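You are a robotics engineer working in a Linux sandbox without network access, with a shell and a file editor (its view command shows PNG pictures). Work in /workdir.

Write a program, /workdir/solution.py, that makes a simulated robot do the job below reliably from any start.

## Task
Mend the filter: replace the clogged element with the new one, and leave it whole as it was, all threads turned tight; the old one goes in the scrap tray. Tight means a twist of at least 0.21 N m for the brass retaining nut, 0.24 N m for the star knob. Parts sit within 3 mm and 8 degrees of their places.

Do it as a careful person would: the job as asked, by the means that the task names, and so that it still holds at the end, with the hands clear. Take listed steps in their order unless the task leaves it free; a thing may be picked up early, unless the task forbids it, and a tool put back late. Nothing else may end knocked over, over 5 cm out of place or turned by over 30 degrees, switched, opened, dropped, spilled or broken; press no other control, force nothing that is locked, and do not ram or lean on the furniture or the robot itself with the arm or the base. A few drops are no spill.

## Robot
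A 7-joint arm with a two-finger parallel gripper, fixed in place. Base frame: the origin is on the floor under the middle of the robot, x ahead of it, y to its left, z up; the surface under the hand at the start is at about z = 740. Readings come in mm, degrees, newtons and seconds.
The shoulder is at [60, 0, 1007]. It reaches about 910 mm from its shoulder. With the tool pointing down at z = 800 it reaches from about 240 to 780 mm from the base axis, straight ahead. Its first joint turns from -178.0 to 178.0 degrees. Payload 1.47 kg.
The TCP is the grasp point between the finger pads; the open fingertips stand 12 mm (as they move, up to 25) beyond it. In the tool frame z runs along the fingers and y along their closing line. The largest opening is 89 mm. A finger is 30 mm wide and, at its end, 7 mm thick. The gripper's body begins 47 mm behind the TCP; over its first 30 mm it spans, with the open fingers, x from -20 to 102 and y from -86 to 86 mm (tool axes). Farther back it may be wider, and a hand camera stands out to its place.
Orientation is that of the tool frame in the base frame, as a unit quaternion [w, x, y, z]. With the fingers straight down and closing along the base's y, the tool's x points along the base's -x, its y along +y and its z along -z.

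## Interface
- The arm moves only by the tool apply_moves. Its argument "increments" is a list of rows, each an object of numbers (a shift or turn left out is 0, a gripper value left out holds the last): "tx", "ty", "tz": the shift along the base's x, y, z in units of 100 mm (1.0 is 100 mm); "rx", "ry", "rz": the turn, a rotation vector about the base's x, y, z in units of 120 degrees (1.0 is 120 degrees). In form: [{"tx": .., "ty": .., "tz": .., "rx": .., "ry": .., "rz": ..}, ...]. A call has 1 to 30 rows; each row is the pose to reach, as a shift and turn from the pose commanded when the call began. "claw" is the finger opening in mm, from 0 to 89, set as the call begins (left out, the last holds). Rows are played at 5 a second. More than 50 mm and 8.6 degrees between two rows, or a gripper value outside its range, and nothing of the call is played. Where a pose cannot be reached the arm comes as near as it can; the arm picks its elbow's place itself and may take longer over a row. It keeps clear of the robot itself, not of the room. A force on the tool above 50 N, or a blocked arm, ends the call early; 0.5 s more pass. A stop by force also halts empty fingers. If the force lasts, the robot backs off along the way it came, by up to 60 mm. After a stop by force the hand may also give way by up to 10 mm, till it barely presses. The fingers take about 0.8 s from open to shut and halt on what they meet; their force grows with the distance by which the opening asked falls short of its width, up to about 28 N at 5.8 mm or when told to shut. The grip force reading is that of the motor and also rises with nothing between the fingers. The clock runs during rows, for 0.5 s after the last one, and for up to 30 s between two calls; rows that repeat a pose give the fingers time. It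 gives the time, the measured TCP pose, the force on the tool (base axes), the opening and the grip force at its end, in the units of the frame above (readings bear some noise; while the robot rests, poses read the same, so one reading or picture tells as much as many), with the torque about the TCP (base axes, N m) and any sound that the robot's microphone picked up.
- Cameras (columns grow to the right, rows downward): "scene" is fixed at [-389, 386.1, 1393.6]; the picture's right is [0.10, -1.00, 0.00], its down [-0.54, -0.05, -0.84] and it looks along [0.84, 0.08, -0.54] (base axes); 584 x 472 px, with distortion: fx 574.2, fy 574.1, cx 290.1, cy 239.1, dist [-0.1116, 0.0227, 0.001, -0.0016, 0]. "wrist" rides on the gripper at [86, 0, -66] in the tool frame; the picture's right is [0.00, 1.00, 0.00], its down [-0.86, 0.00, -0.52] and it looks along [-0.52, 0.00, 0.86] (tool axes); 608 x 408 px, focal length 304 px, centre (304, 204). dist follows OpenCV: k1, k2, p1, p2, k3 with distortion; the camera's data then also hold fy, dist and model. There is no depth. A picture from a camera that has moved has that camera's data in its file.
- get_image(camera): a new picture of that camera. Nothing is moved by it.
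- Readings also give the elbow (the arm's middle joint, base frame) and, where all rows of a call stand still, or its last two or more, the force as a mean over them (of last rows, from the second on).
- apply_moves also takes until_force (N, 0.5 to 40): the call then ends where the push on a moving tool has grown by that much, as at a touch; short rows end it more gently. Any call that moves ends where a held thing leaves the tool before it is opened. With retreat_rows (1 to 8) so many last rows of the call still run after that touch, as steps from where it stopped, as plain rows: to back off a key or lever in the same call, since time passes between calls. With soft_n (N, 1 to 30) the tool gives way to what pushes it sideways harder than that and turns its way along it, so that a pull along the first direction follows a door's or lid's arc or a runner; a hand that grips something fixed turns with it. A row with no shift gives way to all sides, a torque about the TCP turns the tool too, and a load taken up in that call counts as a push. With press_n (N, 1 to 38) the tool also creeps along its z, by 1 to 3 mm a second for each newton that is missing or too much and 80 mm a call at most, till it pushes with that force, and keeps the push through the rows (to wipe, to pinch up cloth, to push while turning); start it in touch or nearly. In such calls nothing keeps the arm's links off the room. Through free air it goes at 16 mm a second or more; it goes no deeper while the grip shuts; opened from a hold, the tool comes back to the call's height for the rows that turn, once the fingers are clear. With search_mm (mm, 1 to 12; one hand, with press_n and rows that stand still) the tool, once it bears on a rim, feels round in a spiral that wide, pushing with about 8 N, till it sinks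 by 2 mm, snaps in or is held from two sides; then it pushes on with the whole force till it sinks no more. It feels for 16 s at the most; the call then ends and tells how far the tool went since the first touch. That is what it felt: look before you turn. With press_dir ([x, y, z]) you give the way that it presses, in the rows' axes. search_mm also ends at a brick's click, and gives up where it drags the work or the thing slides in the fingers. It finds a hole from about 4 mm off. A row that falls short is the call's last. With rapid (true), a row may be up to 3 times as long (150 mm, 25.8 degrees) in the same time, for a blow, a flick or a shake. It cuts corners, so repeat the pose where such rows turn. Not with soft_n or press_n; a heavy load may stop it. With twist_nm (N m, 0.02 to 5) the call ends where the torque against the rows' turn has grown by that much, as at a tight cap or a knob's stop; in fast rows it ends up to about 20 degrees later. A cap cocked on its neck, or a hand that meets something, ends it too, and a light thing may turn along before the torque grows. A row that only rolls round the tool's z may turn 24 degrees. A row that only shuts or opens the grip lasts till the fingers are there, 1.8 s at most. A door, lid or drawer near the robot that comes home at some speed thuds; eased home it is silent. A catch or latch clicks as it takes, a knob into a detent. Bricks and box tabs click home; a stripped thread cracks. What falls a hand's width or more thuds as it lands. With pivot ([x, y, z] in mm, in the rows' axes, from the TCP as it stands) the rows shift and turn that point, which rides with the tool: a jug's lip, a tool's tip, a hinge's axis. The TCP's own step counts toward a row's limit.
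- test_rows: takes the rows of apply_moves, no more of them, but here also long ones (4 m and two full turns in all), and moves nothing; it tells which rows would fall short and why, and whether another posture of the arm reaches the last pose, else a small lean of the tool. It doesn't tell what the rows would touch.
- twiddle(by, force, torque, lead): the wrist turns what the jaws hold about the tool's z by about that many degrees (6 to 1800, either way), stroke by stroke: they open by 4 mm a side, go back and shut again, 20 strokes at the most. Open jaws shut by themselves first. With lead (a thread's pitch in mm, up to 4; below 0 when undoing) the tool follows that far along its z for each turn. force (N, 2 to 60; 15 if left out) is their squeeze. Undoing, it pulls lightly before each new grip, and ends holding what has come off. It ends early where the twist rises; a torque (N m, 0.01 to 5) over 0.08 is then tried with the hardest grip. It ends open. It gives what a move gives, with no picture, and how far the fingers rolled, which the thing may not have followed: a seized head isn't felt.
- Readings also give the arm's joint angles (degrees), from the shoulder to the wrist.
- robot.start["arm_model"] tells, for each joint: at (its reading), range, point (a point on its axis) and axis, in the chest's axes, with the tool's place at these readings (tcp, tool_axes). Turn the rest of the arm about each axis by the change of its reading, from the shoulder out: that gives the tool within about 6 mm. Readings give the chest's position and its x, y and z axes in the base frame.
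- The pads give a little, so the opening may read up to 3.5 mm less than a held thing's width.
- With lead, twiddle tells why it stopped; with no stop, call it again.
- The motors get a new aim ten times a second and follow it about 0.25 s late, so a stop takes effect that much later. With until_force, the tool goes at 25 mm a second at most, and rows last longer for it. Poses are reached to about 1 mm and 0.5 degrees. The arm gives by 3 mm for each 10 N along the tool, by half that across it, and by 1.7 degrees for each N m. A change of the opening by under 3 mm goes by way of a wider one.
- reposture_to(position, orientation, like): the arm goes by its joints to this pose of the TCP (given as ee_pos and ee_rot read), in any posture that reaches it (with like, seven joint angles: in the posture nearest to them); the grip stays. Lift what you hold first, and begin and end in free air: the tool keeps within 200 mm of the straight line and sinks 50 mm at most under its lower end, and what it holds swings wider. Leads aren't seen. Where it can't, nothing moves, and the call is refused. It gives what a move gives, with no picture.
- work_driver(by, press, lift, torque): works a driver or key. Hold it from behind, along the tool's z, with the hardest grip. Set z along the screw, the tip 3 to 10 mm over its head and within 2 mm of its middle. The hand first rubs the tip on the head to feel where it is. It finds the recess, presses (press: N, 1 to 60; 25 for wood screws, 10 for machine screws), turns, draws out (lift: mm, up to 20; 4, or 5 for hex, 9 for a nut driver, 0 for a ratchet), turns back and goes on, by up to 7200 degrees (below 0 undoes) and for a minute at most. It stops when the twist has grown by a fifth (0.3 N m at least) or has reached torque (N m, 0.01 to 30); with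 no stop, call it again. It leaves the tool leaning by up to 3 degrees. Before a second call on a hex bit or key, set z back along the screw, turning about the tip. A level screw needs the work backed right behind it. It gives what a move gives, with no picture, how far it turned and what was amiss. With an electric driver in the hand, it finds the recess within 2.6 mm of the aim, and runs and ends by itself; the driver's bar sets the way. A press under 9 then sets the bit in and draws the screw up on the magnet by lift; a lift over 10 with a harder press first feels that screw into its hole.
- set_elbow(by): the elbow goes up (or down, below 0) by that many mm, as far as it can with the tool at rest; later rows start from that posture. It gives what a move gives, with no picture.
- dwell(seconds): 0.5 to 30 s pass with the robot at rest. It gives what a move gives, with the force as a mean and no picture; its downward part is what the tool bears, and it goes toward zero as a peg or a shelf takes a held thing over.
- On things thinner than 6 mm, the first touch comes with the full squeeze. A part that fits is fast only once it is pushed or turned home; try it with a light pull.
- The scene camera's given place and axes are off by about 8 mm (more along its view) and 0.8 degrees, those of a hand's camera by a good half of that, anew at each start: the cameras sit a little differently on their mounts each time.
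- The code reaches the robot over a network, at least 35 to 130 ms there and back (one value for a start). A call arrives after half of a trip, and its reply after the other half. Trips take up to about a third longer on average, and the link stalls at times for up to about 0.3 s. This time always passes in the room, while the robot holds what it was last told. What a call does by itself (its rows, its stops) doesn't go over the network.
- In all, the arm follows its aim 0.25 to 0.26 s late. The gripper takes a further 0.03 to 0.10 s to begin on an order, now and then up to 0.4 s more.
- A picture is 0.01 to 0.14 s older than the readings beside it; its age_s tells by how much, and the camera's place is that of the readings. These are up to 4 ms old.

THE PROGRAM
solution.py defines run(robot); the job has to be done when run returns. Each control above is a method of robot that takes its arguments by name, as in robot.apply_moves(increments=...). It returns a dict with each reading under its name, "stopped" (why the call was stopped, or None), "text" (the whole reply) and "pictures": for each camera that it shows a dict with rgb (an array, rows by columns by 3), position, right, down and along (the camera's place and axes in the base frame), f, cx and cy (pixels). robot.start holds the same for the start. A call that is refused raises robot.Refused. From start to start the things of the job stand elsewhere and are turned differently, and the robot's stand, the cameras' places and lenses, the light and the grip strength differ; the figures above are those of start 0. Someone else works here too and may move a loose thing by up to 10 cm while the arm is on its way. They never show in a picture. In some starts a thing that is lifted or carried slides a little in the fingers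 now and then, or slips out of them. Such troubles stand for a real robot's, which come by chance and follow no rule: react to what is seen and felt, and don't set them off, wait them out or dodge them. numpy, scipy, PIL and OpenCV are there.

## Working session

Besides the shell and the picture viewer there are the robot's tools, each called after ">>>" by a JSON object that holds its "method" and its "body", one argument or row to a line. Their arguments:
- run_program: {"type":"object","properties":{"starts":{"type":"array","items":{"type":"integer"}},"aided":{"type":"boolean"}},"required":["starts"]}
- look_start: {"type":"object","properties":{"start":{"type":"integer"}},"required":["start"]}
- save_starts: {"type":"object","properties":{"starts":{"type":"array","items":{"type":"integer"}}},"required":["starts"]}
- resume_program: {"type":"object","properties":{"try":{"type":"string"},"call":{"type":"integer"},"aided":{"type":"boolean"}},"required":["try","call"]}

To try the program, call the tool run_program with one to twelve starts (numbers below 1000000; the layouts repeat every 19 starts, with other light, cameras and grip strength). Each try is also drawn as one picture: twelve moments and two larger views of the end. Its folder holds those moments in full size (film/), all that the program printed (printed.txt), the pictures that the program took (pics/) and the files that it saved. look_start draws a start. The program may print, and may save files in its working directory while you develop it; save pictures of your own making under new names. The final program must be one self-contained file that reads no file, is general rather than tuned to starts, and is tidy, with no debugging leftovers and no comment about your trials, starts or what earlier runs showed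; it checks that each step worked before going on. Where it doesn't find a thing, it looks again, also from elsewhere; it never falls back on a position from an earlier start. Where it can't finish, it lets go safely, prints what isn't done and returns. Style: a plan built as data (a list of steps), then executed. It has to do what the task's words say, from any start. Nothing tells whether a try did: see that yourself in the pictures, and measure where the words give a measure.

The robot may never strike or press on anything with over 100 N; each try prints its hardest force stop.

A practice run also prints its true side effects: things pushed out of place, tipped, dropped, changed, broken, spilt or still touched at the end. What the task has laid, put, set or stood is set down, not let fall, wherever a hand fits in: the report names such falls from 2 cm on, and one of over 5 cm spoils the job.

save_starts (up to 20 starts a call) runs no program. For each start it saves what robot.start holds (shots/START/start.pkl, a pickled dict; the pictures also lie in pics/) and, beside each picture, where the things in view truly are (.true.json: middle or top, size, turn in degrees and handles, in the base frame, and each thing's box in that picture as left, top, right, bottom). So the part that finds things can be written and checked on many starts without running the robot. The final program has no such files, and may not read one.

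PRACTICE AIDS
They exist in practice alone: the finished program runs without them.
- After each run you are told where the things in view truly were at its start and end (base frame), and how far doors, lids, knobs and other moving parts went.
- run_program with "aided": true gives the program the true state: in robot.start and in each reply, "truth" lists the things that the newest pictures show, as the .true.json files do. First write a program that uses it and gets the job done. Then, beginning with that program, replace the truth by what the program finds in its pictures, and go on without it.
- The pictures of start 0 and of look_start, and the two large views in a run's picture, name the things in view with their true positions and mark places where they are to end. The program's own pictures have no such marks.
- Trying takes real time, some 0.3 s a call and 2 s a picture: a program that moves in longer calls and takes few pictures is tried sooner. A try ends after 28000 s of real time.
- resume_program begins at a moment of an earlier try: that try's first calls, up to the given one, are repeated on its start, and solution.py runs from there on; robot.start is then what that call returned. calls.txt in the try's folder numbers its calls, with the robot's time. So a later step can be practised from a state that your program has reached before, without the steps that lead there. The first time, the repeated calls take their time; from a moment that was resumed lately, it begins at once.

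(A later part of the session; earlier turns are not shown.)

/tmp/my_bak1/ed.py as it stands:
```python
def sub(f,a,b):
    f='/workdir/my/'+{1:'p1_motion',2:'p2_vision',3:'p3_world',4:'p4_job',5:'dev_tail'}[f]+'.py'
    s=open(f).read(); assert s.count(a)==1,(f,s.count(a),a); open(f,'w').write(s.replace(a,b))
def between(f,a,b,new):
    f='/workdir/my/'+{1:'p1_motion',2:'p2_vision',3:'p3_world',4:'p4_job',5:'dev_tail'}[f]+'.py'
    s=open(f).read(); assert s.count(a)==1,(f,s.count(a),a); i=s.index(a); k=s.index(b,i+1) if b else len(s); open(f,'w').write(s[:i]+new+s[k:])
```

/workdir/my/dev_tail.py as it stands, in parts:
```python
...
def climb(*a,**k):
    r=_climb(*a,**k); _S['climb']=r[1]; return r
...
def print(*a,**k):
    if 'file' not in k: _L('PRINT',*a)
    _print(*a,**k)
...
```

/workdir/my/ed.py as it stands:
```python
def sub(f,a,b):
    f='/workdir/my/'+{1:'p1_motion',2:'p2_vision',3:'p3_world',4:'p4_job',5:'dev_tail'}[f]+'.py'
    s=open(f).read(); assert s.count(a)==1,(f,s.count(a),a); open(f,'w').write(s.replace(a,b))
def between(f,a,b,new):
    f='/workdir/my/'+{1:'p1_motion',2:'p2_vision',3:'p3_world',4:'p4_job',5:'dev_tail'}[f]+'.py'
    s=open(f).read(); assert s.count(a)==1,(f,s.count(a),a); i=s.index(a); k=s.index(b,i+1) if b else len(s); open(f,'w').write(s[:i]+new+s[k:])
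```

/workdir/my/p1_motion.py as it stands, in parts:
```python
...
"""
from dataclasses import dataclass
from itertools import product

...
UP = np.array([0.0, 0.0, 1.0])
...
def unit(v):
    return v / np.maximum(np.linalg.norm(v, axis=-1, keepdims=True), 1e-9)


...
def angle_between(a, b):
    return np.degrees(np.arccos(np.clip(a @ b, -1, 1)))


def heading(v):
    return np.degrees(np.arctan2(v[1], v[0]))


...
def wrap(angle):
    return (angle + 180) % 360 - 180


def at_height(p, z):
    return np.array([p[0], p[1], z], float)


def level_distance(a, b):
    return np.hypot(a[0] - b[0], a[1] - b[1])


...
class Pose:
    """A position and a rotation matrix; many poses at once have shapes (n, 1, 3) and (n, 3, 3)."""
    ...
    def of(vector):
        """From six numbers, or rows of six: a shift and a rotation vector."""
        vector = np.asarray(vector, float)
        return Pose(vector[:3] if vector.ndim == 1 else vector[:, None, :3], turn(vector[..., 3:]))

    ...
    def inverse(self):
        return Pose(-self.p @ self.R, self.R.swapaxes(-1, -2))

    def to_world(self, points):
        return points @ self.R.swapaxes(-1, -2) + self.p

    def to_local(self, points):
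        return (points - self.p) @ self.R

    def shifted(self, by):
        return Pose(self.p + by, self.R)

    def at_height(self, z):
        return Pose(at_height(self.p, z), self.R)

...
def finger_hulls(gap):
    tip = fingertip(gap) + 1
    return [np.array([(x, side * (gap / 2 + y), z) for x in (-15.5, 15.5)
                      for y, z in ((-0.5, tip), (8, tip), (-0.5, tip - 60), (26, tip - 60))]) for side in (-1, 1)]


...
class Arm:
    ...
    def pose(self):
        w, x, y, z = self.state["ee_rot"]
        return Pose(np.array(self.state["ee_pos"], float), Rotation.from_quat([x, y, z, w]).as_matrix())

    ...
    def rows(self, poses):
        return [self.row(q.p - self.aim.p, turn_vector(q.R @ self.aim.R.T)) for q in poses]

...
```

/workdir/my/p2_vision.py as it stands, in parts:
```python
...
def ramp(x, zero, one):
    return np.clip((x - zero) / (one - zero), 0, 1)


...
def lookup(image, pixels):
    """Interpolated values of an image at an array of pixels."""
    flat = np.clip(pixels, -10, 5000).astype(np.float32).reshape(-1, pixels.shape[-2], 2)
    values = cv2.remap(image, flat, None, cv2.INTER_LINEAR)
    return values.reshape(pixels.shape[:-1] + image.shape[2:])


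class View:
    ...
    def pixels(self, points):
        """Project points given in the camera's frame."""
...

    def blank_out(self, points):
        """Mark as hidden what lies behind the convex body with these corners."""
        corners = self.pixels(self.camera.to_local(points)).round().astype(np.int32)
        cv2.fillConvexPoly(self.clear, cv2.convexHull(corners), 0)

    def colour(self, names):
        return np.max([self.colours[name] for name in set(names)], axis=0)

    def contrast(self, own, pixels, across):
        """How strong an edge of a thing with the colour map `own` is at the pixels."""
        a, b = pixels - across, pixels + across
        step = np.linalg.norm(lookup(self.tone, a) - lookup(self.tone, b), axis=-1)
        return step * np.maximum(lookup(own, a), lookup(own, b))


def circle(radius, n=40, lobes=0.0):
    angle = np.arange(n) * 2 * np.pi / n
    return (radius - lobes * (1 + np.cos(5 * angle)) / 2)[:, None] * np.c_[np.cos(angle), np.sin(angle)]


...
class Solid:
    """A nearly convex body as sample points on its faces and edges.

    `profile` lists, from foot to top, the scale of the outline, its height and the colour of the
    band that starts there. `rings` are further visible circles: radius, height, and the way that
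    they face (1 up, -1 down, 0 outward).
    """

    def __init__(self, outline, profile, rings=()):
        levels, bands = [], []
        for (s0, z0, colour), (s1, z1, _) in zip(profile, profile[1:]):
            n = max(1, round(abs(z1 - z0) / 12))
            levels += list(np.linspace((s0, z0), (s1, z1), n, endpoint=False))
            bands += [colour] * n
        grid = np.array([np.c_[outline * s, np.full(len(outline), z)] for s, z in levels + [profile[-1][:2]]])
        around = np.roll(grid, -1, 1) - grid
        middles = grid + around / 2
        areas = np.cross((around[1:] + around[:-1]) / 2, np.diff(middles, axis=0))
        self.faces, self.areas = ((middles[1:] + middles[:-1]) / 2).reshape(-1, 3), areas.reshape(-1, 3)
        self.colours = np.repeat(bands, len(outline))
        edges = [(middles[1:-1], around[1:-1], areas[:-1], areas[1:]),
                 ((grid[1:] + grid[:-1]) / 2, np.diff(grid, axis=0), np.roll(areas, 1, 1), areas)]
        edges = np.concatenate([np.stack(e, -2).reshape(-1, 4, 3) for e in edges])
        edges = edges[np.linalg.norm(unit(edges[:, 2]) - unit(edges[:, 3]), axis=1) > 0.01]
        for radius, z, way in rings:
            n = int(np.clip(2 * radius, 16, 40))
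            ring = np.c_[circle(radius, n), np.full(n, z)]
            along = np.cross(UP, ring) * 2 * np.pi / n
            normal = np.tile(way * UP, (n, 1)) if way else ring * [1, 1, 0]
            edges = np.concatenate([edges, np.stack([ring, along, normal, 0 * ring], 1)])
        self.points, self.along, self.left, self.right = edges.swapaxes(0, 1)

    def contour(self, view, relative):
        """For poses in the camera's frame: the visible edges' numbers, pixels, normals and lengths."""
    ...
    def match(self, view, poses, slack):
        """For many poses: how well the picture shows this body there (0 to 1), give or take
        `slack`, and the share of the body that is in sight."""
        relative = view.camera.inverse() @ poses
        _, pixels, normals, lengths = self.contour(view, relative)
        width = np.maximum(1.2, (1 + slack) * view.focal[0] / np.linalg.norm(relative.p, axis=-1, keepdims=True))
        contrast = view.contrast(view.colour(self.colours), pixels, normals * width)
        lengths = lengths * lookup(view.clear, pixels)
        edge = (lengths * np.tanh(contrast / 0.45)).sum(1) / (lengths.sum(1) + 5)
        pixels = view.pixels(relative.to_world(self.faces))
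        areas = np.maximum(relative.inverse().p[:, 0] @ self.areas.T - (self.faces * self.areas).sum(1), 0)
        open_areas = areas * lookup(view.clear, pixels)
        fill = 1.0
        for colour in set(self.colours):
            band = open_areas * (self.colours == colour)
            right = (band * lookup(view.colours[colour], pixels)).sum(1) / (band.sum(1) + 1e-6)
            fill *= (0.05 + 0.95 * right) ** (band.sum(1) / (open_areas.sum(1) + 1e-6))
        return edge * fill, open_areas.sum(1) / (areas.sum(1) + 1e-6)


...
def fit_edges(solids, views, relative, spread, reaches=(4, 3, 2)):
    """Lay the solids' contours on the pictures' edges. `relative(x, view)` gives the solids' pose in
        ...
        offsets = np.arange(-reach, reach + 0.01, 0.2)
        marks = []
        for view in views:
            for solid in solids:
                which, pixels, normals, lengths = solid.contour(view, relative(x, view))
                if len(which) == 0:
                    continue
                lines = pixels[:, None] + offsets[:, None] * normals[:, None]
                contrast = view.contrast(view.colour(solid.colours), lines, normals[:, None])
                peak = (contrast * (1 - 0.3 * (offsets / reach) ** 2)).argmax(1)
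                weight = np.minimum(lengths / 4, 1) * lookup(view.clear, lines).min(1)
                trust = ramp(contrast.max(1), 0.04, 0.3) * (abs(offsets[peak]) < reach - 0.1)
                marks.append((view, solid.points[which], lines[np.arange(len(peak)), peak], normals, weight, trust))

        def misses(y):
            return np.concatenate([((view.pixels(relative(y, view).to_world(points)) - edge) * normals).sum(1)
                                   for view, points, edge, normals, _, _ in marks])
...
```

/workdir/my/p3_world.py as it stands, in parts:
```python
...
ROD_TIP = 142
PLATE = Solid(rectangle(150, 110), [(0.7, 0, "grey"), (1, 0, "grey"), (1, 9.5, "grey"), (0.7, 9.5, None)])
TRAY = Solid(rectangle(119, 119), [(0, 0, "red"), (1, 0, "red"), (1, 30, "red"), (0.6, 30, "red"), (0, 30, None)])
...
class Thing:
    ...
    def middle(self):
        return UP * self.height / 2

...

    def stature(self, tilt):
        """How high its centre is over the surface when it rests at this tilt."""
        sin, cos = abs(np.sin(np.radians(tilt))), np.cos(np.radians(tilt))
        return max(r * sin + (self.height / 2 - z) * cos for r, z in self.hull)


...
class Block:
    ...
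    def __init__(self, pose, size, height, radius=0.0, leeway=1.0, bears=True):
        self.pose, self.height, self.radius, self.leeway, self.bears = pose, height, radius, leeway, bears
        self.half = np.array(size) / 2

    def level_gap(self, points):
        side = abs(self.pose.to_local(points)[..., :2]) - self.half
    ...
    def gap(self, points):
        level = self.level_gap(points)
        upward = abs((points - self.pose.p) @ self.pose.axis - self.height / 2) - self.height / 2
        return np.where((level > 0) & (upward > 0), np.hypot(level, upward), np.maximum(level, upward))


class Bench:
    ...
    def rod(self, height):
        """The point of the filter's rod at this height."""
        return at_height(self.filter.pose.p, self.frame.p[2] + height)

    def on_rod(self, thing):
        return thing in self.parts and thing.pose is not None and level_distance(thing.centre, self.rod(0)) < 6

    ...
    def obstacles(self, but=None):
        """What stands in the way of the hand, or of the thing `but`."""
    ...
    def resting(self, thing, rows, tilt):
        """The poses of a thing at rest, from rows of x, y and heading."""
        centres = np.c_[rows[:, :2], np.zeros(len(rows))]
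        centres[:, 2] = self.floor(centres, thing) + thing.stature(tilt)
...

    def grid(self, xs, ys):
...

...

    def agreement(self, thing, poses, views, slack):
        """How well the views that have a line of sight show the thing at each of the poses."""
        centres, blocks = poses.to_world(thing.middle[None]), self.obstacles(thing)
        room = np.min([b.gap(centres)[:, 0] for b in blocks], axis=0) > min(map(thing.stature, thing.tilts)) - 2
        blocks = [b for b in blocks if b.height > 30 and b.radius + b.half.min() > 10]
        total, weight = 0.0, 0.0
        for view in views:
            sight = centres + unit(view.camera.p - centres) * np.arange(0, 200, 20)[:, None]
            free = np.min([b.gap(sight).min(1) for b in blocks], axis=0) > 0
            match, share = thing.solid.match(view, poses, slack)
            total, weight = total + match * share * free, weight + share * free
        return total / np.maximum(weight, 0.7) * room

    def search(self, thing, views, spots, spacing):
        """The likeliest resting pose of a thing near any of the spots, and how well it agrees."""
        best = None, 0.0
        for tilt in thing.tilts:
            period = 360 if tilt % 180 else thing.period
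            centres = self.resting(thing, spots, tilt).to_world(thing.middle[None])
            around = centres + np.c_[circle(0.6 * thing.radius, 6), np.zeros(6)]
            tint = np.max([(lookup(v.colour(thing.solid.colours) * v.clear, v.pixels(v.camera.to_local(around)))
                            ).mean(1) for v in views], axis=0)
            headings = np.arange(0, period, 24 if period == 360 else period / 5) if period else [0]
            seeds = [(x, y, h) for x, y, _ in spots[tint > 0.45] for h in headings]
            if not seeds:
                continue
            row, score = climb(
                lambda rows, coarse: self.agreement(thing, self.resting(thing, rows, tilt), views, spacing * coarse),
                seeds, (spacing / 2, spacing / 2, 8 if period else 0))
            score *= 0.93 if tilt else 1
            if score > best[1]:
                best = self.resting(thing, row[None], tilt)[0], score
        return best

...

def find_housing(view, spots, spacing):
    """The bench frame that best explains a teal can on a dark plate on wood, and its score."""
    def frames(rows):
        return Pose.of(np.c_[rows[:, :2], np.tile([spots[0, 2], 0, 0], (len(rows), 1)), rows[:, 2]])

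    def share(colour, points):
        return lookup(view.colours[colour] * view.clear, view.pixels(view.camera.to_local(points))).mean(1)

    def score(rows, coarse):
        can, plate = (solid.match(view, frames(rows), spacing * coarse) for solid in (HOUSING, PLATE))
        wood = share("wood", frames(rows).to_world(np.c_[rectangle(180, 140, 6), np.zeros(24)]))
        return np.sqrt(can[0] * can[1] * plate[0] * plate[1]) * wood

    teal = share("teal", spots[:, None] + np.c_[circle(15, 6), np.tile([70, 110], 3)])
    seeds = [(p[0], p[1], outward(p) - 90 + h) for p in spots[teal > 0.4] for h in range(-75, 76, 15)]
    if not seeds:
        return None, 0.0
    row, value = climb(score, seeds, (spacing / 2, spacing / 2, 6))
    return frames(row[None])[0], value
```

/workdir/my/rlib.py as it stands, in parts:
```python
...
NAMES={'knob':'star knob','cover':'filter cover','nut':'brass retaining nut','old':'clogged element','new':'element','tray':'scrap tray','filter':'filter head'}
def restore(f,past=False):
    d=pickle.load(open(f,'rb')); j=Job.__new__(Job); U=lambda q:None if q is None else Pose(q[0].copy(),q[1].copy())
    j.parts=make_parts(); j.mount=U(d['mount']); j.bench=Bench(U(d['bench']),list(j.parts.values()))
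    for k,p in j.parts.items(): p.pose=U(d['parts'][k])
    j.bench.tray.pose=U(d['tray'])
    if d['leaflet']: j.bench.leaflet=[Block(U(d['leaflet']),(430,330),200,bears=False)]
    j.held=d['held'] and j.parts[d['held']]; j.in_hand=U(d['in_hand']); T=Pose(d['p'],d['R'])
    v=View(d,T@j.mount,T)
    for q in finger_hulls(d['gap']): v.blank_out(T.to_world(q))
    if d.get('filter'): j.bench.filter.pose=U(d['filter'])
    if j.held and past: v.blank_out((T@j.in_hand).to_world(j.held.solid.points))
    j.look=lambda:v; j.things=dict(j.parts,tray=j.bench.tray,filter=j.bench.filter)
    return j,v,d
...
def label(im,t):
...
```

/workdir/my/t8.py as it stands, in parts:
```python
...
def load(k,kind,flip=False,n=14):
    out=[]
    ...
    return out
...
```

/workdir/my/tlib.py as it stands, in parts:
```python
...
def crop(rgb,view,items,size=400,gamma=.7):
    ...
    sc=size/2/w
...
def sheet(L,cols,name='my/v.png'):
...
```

```bash
cd /workdir; python3 - <<'E'
exec(open('/workdir/my/ed.py').read())
sub(1,'from dataclasses import dataclass\n','from copy import copy\nfrom dataclasses import dataclass\n')
between(2,'    def blank_out(self','    def colour(self','''    def without(self, bodies):
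        """This view, less what is hidden by the convex bodies with these corners."""
        view = copy(self)
        view.clear = self.clear.copy()
        for points in bodies:
            corners = self.pixels(self.camera.to_local(points)).round().astype(np.int32)
            cv2.fillConvexPoly(view.clear, cv2.convexHull(corners), 0)
        return view

''')
between(3,'    def agreement(self','def find_housing','''    def in_the_open(self, view, thing):
        """The view less what is known to cover part of the thing."""
        if thing is self.filter:
            head = np.array(list(product((-38, 38), (-38, 38), (10, 33))))
            ports = np.array(list(product((-66, 66), (-8, 8), (14, 30))))
            bodies = [thing.pose.to_world(head), thing.pose.to_world(ports)]
            return view.without(bodies + [part.corners(part.pose) for part in self.parts if self.on_rod(part)])
        return view

    def agreement(self, thing, poses, view, slack):
        """How well the view shows the thing at each of the poses that have room and are in sight."""
        centres, blocks = poses.to_world(thing.middle[None]), self.obstacles(thing)
        room = np.min([b.gap(centres)[:, 0] for b in blocks], axis=0) > min(map(thing.stature, thing.tilts)) - 2
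        sight = centres + unit(view.camera.p - centres) * np.arange(0, 200, 20)[:, None]
        free = np.min([b.gap(sight).min(1) for b in blocks if b.height > 30 and b.bulky], axis=0) > 0
        return thing.solid.match(view, poses, slack) * room * free

    def search(self, thing, view, spots, spacing):
        """The likeliest pose near any of the spots for each way that a thing can rest."""
        tint = view.colour(thing.solid.colours) * view.clear
        for tilt in thing.tilts:
            period = 360 if tilt % 180 else thing.period
            headings = list(np.arange(0, period, min(24, period / 5))) if period else [0]
            around = self.resting(thing, spots, tilt).to_world(thing.middle + np.c_[circle(0.6, 6), np.zeros(6)])
            around = self.resting(thing, spots, tilt).to_world(thing.middle[None]) + np.c_[
                circle(0.6 * thing.radius, 6), np.zeros(6)]
            likely = lookup(tint, view.pixels(view.camera.to_local(around))).mean(1) > 0.45
            seeds = [(x, y, h) for x, y, _ in spots[likely] for h in headings]
            if seeds:
                row, score = climb(
                    lambda rows, coarse: self.agreement(thing, self.resting(thing, rows, tilt), view, spacing * coarse),
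                    seeds, (spacing / 2, spacing / 2, 8 if period else 0))
                yield self.resting(thing, row[None], tilt)[0], score

    def search_rod(self, part, view):
        """The likeliest pose of a part on the rod."""
        def poses(rows):
            zero = np.zeros((len(rows), 2))
            return Pose.of(np.c_[zero, np.maximum(rows[:, 0], part.seat), zero, rows[:, 1]]).shifted(self.rod(0))

        seeds = [(z, spin) for z in range(int(part.seat), ROD_TIP + 2, 3) for spin in range(0, part.period + 1, 12)]
        row, score = climb(lambda rows, coarse: part.solid.match(view, poses(rows), 3 * coarse),
                           seeds, (1.5, 6 if part.period else 0))
        yield poses(row[None])[0], score

    def refine(self, thing, pose, view):
        """Fit a thing that rests close to this pose to the picture's edges."""
        def moved(x):
            centre = pose.to_world(thing.middle)
            return Pose.of([*(centre + x[:3]), 0, 0, x[3]]) @ pose.shifted(-centre)
        x, _ = fit_edges([thing.solid], [view], lambda x, _: view.camera.inverse() @ moved(x), (2, 2, 0.3, 3))
        return moved(x)


''')
sub(3,'''            around = self.resting(thing, spots, tilt).to_world(thing.middle + np.c_[circle(0.6, 6), np.zeros(6)])
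            around = self.resting(thing, spots, tilt).to_world(thing.middle[None]) + np.c_[
                circle(0.6 * thing.radius, 6), np.zeros(6)]
''','''            centres = self.resting(thing, spots, tilt).to_world(thing.middle[None])
            around = centres + np.c_[circle(0.6 * thing.radius, 6), np.zeros(6)]
''')
sub(3,'''        self.half = np.array(size) / 2
''','''        self.half = np.array(size) / 2
        self.bulky = radius + self.half.min() > 10
''')
sub(3,'''    def stature(self, tilt):''','''    def corners(self, pose):
        """Points a little outside its surface."""
        return pose.to_world(self.solid.points + 1.5 * unit(self.solid.points - self.middle))

    def stature(self, tilt):''')
sub(3,'return np.sqrt(can[0] * can[1] * plate[0] * plate[1]) * wood','return np.sqrt(can * plate) * wood')
sub(2,'''        return edge * fill, open_areas.sum(1) / (areas.sum(1) + 1e-6)''','''        return edge * fill * ramp(open_areas.sum(1) / (areas.sum(1) + 1e-6), 0, 0.6)''')
sub(2,'''give or take
        `slack`, and the share of the body that is in sight."""''','''give or take
        `slack`. A body that is mostly out of sight matches badly."""''')
s=open('/workdir/my/rlib.py').read()
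s=s.replace("    for q in finger_hulls(d['gap']): v.blank_out(T.to_world(q))","    v=v.without([T.to_world(q) for q in finger_hulls(d['gap'])])").replace("v.blank_out((T@j.in_hand).to_world(j.held.solid.points))","v=v.without([j.held.corners(T@j.in_hand)])")
open('/workdir/my/rlib.py','w').write(s)
E
cat > my/t10.py <<'E'
exec(open('my/rlib.py').read())
for run in sorted(glob.glob('runs/01[45]_*')):
    E=[]
    for f in sorted(glob.glob(f'{run}/v*.pkl'))[6:36]:
        j,v,d=restore(f,True); b=j.bench; t=d['truth'].get('filter head')
        if not t or level_distance(v.tool.p,b.rod(0))>15 or level_distance(t['centre'],b.rod(0))>1: continue
        P=b.filter.pose; v=b.in_the_open(v,b.filter); q=b.refine(b.filter,P,v); m=PLATE.match(v,Pose(q.p[None,None],q.R[None]),.5)
        E.append([*((q.p-P.p)@v.tool.R)[:2],wrap(heading(q.R[:,0])-heading(P.R[:,0])),m[0],v.tool.p[2]-758])
    E=np.array(E); 
    if len(E)>3: print(run,len(E),'mean',E.mean(0)[:4],'sd',E.std(0)[:3],'min',E[:,3].min().round(2),'| high',E[E[:,4]>155].mean(0)[:2],E[E[:,4]>155].std(0)[:2])
E
python3 my/t10.py
cat > my/cand.py <<'E'
exec(open('my/rlib.py').read())
fs=[f for a in sys.argv[2:] for f in sorted(glob.glob('runs/'+a+'.pkl'))]; out=[]
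for f in fs:
    try: j,v,d=restore(f,True)
    except Exception: continue
    b=j.bench
    for k in('knob','cover','nut','old','new'):
        th=j.parts[k]; t=d['truth'].get(NAMES[k])
        if j.held is th: continue
        spacing=int(np.clip(th.radius/2.5,7,16)); spots=b.grid(range(-330,350,spacing),range(-160,340,spacing))
        for p,s in b.search(th,v,spots,spacing):
            if s<.3: continue
            q=b.refine(th,p,v); e=np.linalg.norm(q.to_world(th.middle)-t['centre']) if t else 999; tl=angle_between(q.axis,UP)
            dt=abs(tl-t['tilt']) if t else 0
            if th.reversible: dt=min(dt,abs(180-dt))
            if t and level_distance(t['centre'],b.rod(0))<6 and e<25: continue
            out.append(dict(f=f,k=k,p=q.p,R=q.R,s=s,e=e,tilt=round(tl),lab='true' if e<4 and dt<20 else 'wrongway' if e<22 else 'false'))
pickle.dump(out,open(sys.argv[1],'wb'))
E
(nohup python3 my/cand.py my/c1.pkl '015_start2/v00[7-9]' '015_start2/v0[1-4]*' '015_start3/v0[1-4][0258]' > my/c1.log 2>&1 &) ; python3 my/cand.py my/c2.pkl '015_start10/v00[7-9]' '015_start10/v0[1-4]*' '013_start0/v02[2-9]' '013_start0/v03[01]'; sleep 45; cat my/c1.log; ls -la my/c?.pkl
```

```text
runs/014_start0 15 mean [-0.45 -0.21 -0.05  0.83] sd [0.41 0.26 0.07] min 0.78 | high [-0.23 -0.15] [0.29 0.27]
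runs/014_start2 8 mean [-1.18 -0.26 -0.03  0.78] sd [0.43 0.23 0.11] min 0.76 | high [-0.82 -0.17] [0.15 0.19]
runs/015_start1 11 mean [-0.63 -0.32  0.08  0.79] sd [0.59 0.28 0.17] min 0.72 | high [-0.4  -0.23] [0.57 0.21]
runs/015_start10 8 mean [-0.41 -0.2  -0.01  0.81] sd [0.13 0.17 0.07] min 0.78 | high [-0.31 -0.11] [0.05 0.19]
runs/015_start14 11 mean [-0.48 -0.2  -0.05  0.84] sd [0.23 0.16 0.05] min 0.8 | high [-0.35 -0.17] [0.17 0.11]
runs/015_start2 9 mean [-1.23 -0.17  0.07  0.78] sd [0.45 0.21 0.08] min 0.76 | high [-0.93 -0.03] [0.38 0.18]
runs/015_start3 15 mean [-0.46 -0.18  0.01  0.8 ] sd [0.64 0.31 0.08] min 0.76 | high [-0.1  -0.05] [0.41 0.24]
runs/015_start5 15 mean [-0.85 -0.22 -0.    0.81] sd [0.68 0.24 0.11] min 0.78 | high [-0.46 -0.12] [0.44 0.17]
runs/015_start9 11 mean [-0.62 -0.33  0.04  0.79] sd [0.55 0.36 0.13] min 0.66 | high [-0.38 -0.21] [0.57 0.38]
-rw-r--r-- 1 agent agent 106793 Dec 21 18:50 my/c1.pkl
-rw-r--r-- 1 agent agent 105849 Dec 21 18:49 my/c2.pkl
```

```bash
cd /workdir; cat > my/t9.py <<'E'
exec(open('my/rlib.py').read())
A=lambda a,b:np.arange(a,b,.2)
os_,zs=A(-8,8),A(-3,13); M=np.zeros((2,3,len(zs),len(os_))); N=np.zeros((2,3))
for run in sorted(glob.glob('runs/01[45]_*')):
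    if len(glob.glob(run+'/v*.pkl'))<20: continue
    d7=pickle.load(open(run+'/v007.pkl','rb'))
    for i in list(range(2,10))+[12,16,20]:
        d=pickle.load(open(f'{run}/v{i:03d}.pkl','rb')); d.update({k:d7[k] for k in('mount','bench','parts','leaflet')}) if i<7 else 0
        pickle.dump(d,open('/tmp/x.pkl','wb')); j,v,d=restore('/tmp/x.pkl'); b=j.bench; v=b.in_the_open(v,b.filter); F=Pose(at_height(b.frame.p,758),b.frame.R); e=F.to_local(v.camera.p)
        for ax,half,ln in((0,75,48),(1,55,68)):
            for sg in(1,-1):
                u=np.eye(3)[ax]*sg; t=np.eye(3)[1-ax]; s=np.linspace(-ln,ln,40)
                P=F.to_world((half+os_)[None,:,None,None]*u+zs[:,None,None,None]*UP+s[:,None]*t)
                px=v.pixels(v.camera.to_local(P)); n=unit((v.pixels(v.camera.to_local(P+.1*F.R@t))-px)[...,::-1]*[1,-1])
                c=lookup(v.clear,px); C=(np.linalg.norm(lookup(v.tone,px+n*.7)-lookup(v.tone,px-n*.7),axis=-1)*c).mean(-1)
                sl=(e@u-half)/e[2]; g=0 if sl>.08 else 1 if sl>-.4 else 2
                M[ax,g]+=C; N[ax,g]+=1
print(N); L=[]
for m in M:
    S=7; im=cv2.resize((np.clip(m/m.max((1,2),keepdims=True).clip(1e-6),0,1)**1.5*255).transpose(1,2,0)[::-1].astype(np.uint8),None,fx=S,fy=S,interpolation=cv2.INTER_CUBIC).copy()
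    for r in range(-7,8):
        x=int(((r-os_[0])/.2+.5)*S); im[::4,x]=255; cv2.putText(im,str(r),(x,12),0,.4,(255,255,255))
    for z in range(-2,13):
        y=int(((zs[-1]-z)/.2+.5)*S); im[y,::4]=255; cv2.putText(im,str(z),(0,y),0,.4,(255,255,255))
    L.append(im)
sheet(L,2)
E
python3 my/t9.py
```

```text
[[  0. 133.  65.]
 [ 53.  80.  65.]]
```

View /workdir/my/v.png

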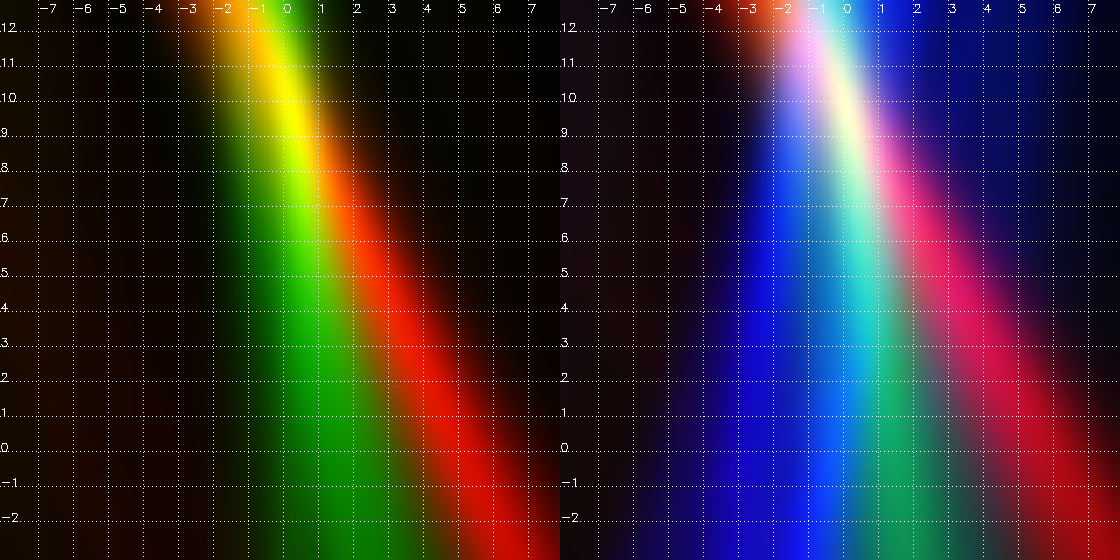

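```bash
cd /workdir; python3 - <<'E'
exec(open('/workdir/my/ed.py').read())
sub(2,'''    they face (1 up, -1 down, 0 outward).
    """

    def __init__(self, outline, profile, rings=()):''','''    they face (1 up, -1 down, 0 outward). Only those edges count that have one of its colours,
    or else the `backdrop`, on one side.
    """

    def __init__(self, outline, profile, rings=(), backdrop=None):''')
sub(2,'''        self.colours = np.repeat(bands, len(outline))
''','''        self.colours = np.repeat(bands, len(outline))
        self.border = [backdrop] if backdrop else bands
''')
sub(2,'view.contrast(view.colour(self.colours), pixels','view.contrast(view.colour(self.border), pixels')
sub(2,'view.contrast(view.colour(solid.colours), lines','view.contrast(view.colour(solid.border), lines')
sub(3,'''(1, 9.5, "grey"), (0.7, 9.5, None)])''','''(1, 9.5, "grey"), (0.7, 9.5, None)],
              backdrop="wood")''')
E
python3 my/t10.py
cat > my/t11.py <<'E'
exec(open('my/rlib.py').read())
C=pickle.load(open('my/c1.pkl','rb'))+pickle.load(open('my/c2.pkl','rb'))
last=None
for c in C:
    if c['f']!=last: j,v,d=restore(c['f'],True); last=c['f']
    S=j.parts[c['k']].solid; P=Pose(c['p'],c['R']); _,px,n,l=S.contour(v,v.camera.inverse()@P)
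    offs=np.arange(-4,4.1,.5); lines=px[:,None]+offs[:,None]*n[:,None]; own=v.colour(S.border); t=n[:,::-1]*[1,-1]
    c['N']=v.contrast(own,lines,n[:,None]); c['T']=v.contrast(own,lines,t[:,None]); c['w']=l*lookup(v.clear,px[None])[0]
    c['m']=S.match(v,Pose(P.p[None,None],P.R[None]),0)[0]
pickle.dump(C,open('my/c3.pkl','wb'))
E
python3 my/t11.py; cat > my/t12.py <<'E'
import pickle,numpy as np
np.set_printoptions(precision=2,suppress=True,linewidth=170)
C=pickle.load(open('my/c3.pkl','rb')); ramp=lambda x,a,b:np.clip((x-a)/(b-a),0,1)
def f1(c):
    N,T=c['N'],c['T']; near=N[:,7:10].max(1); off=np.maximum(N[:,3:5].mean(1),N[:,12:14].mean(1))
    return (c['w']*ramp(near/(np.maximum(off,T[:,8])+.03),.8,2)).sum()/(c['w'].sum()+5)
def f2(c):
    N,T=c['N'],c['T']; near=N[:,7:10].max(1); 
    return (c['w']*ramp(near/(N.max(1)+.03),.5,.9)*ramp(near/(T[:,8]+.02),1,3)).sum()/(c['w'].sum()+5)
def f3(c):
    N,T=c['N'],c['T']; near=N[:,7:10].max(1); off=N[:,[2,3,4,5,11,12,13,14]].mean(1)
    return (c['w']*ramp(near/(off+.03),1,2)*ramp(near/(T[:,8]+.02),1,3)).sum()/(c['w'].sum()+5)
for nm,f in(('s',lambda c:c['s']),('f1',f1),('f2',f2),('f3',f3),('s*f2',lambda c:np.sqrt(c['s']*f2(c))),('s*f3',lambda c:np.sqrt(c['s']*f3(c)))):
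    print(nm)
    for k in('knob','cover','nut','old','new'):
        g=lambda l:np.array([f(c) for c in C if c['k']==k and c['lab']==l] or [0])
        T,F=g('true'),g('false'); byf={}
        for c in C:
            if c['k']==k and c['lab']!='false': byf.setdefault(c['f'],{'true':[],'wrongway':[]})[c['lab']].append(f(c))
        m=np.array([max(b['true'])-max(b['wrongway']) for b in byf.values() if b['true'] and b['wrongway']] or [9])
        print('  ',k,len(T),'true',np.percentile(T,[0,10,25,50]),'false',len(F),np.percentile(F,[50,90,100]),'margin',np.percentile(m,[0,10,50]),(m<0).sum(),len(m))
E
python3 my/t12.py
```

```text
runs/014_start0 15 mean [-0.29 -0.19 -0.03  0.83] sd [0.38 0.25 0.07] min 0.78 | high [-0.1  -0.13] [0.29 0.26]
runs/014_start2 8 mean [-0.27 -0.13 -0.04  0.76] sd [0.36 0.21 0.14] min 0.73 | high [-0.45 -0.17] [0.22 0.2 ]
runs/015_start1 11 mean [-0.2  -0.25  0.06  0.79] sd [0.35 0.17 0.06] min 0.77 | high [-0.06 -0.21] [0.35 0.17]
runs/015_start10 8 mean [-0.1  -0.17  0.05  0.82] sd [0.14 0.13 0.08] min 0.79 | high [-0.12 -0.16] [0.03 0.15]
runs/015_start14 11 mean [-0.19 -0.19 -0.02  0.84] sd [0.22 0.16 0.06] min 0.81 | high [-0.11 -0.21] [0.17 0.11]
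runs/015_start2 9 mean [-0.45 -0.06  0.09  0.77] sd [0.47 0.18 0.05] min 0.73 | high [-0.63 -0.02] [0.47 0.19]
runs/015_start3 15 mean [-0.12 -0.14  0.05  0.8 ] sd [0.38 0.29 0.11] min 0.76 | high [ 0.06 -0.02] [0.33 0.23]
runs/015_start5 15 mean [-0.07 -0.14  0.06  0.81] sd [0.31 0.18 0.06] min 0.73 | high [-0.15 -0.11] [0.31 0.17]
runs/015_start9 11 mean [-0.13 -0.22  0.05  0.8 ] sd [0.25 0.22 0.11] min 0.77 | high [-0.03 -0.14] [0.2  0.22]
s
   knob 20 true [0.63 0.68 0.7  0.73] false 342 [0.54 0.67 0.78] margin [-0.12 -0.04  0.04] 5 20
   cover 26 true [0.49 0.71 0.84 0.88] false 63 [0.47 0.68 0.72] margin [-0.24 -0.09  0.04] 10 26
   nut 50 true [0.44 0.76 0.83 0.86] false 29 [0.49 0.73 0.77] margin [-0.19 -0.06  0.09] 17 50
   old 20 true [0.71 0.74 0.77 0.86] false 110 [0.43 0.57 0.64] margin [0.25 0.27 0.31] 0 5
   new 17 true [0.73 0.73 0.78 0.89] false 50 [0.39 0.48 0.6 ] margin [0.39 0.39 0.39] 0 1
f1
   knob 20 true [0.44 0.56 0.59 0.62] false 342 [0.2  0.33 0.61] margin [-0.03  0.02  0.1 ] 1 20
   cover 26 true [0.54 0.58 0.6  0.65] false 63 [0.27 0.49 0.62] margin [-0.04 -0.01  0.13] 3 26
   nut 50 true [0.33 0.65 0.68 0.75] false 29 [0.21 0.37 0.45] margin [0.03 0.14 0.33] 0 50
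   old 20 true [0.23 0.35 0.4  0.61] false 110 [0.16 0.32 0.6 ] margin [0.02 0.06 0.13] 0 5
   new 17 true [0.28 0.36 0.44 0.53] false 50 [0.14 0.23 0.49] margin [0.22 0.22 0.22] 0 1
f2
   knob 20 true [0.51 0.65 0.68 0.72] false 342 [0.25 0.42 0.72] margin [-0.11  0.01  0.13] 2 20
   cover 26 true [0.71 0.75 0.78 0.84] false 63 [0.37 0.61 0.74] margin [-0.04 -0.    0.13] 4 26
   nut 50 true [0.51 0.71 0.75 0.85] false 29 [0.24 0.4  0.51] margin [-0.16  0.14  0.33] 4 50
   old 20 true [0.34 0.44 0.5  0.74] false 110 [0.21 0.35 0.61] margin [0.09 0.14 0.24] 0 5
   new 17 true [0.42 0.6  0.69 0.73] false 50 [0.22 0.3  0.7 ] margin [0.42 0.42 0.42] 0 1
f3
   knob 20 true [0.6  0.65 0.68 0.72] false 342 [0.23 0.38 0.78] margin [-0.09  0.02  0.14] 2 20
   cover 26 true [0.69 0.73 0.81 0.85] false 63 [0.36 0.62 0.74] margin [-0.04  0.02  0.1 ] 2 26
   nut 50 true [0.53 0.76 0.79 0.84] false 29 [0.25 0.42 0.47] margin [-0.05  0.12  0.34] 4 50
   old 20 true [0.37 0.43 0.52 0.7 ] false 110 [0.19 0.36 0.63] margin [0.04 0.12 0.26] 0 5
   new 17 true [0.5  0.65 0.69 0.77] false 50 [0.18 0.26 0.64] margin [0.46 0.46 0.46] 0 1
s*f2
   knob 20 true [0.57 0.67 0.7  0.74] false 342 [0.36 0.51 0.66] margin [-0.11  0.01  0.09] 2 20
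   cover 26 true [0.67 0.78 0.8  0.84] false 63 [0.43 0.6  0.68] margin [-0.07 -0.04  0.09] 8 26
   nut 50 true [0.47 0.74 0.79 0.85] false 29 [0.35 0.5  0.57] margin [-0.13  0.    0.26] 5 50
   old 20 true [0.51 0.57 0.62 0.81] false 110 [0.3  0.41 0.54] margin [0.16 0.2  0.31] 0 5
   new 17 true [0.6  0.71 0.74 0.79] false 50 [0.28 0.36 0.58] margin [0.41 0.41 0.41] 0 1
s*f3
   knob 20 true [0.62 0.66 0.69 0.73] false 342 [0.35 0.48 0.68] margin [-0.1   0.01  0.09] 2 20
   cover 26 true [0.67 0.77 0.8  0.85] false 63 [0.43 0.6  0.7 ] margin [-0.07 -0.04  0.07] 6 26
   nut 50 true [0.49 0.78 0.82 0.86] false 29 [0.33 0.51 0.58] margin [-0.07  0.    0.25] 5 50
   old 20 true [0.54 0.56 0.62 0.79] false 110 [0.29 0.4  0.55] margin [0.13 0.19 0.29] 0 5
   new 17 true [0.65 0.75 0.77 0.79] false 50 [0.27 0.36 0.56] margin [0.42 0.42 0.42] 0 1
```

```bash
cd /workdir; cat > my/t13.py <<'E'
exec(open('my/rlib.py').read())
s=open('my/t12.py').read(); exec(s[s.index('C=pickle'):s.index('for nm,f')])
g=lambda c:c['s']**.33*f3(c)**.67
L=[]
def show(c,t):
    j,v,d=restore(c['f'],True); L.append(label(crop(d['rgb'],v,[(j.parts[c['k']].solid,Pose(c['p'],c['R']))],200,.7),f"{c['k']}{c['tilt']} {t} {c['s']:.2f} {f3(c):.2f}"))
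for c in sorted([c for c in C if c['lab']=='false'],key=lambda c:-g(c))[:24]: show(c,'F')
for c in sorted([c for c in C if c['lab']=='true'],key=g)[:8]: show(c,'T')
by={}
for c in C:
    if c['lab']!='false': by.setdefault((c['f'],c['k']),{'true':[],'wrongway':[]})[c['lab']].append(c)
P=[(max(b['true'],key=g),max(b['wrongway'],key=g)) for b in by.values() if b['true'] and b['wrongway']]
for a,b in sorted(P,key=lambda p:g(p[0])-g(p[1]))[:8]: show(a,'T'); show(b,'W')
sheet(L,8)
E
python3 my/t13.py
```

```text
(no output)
```

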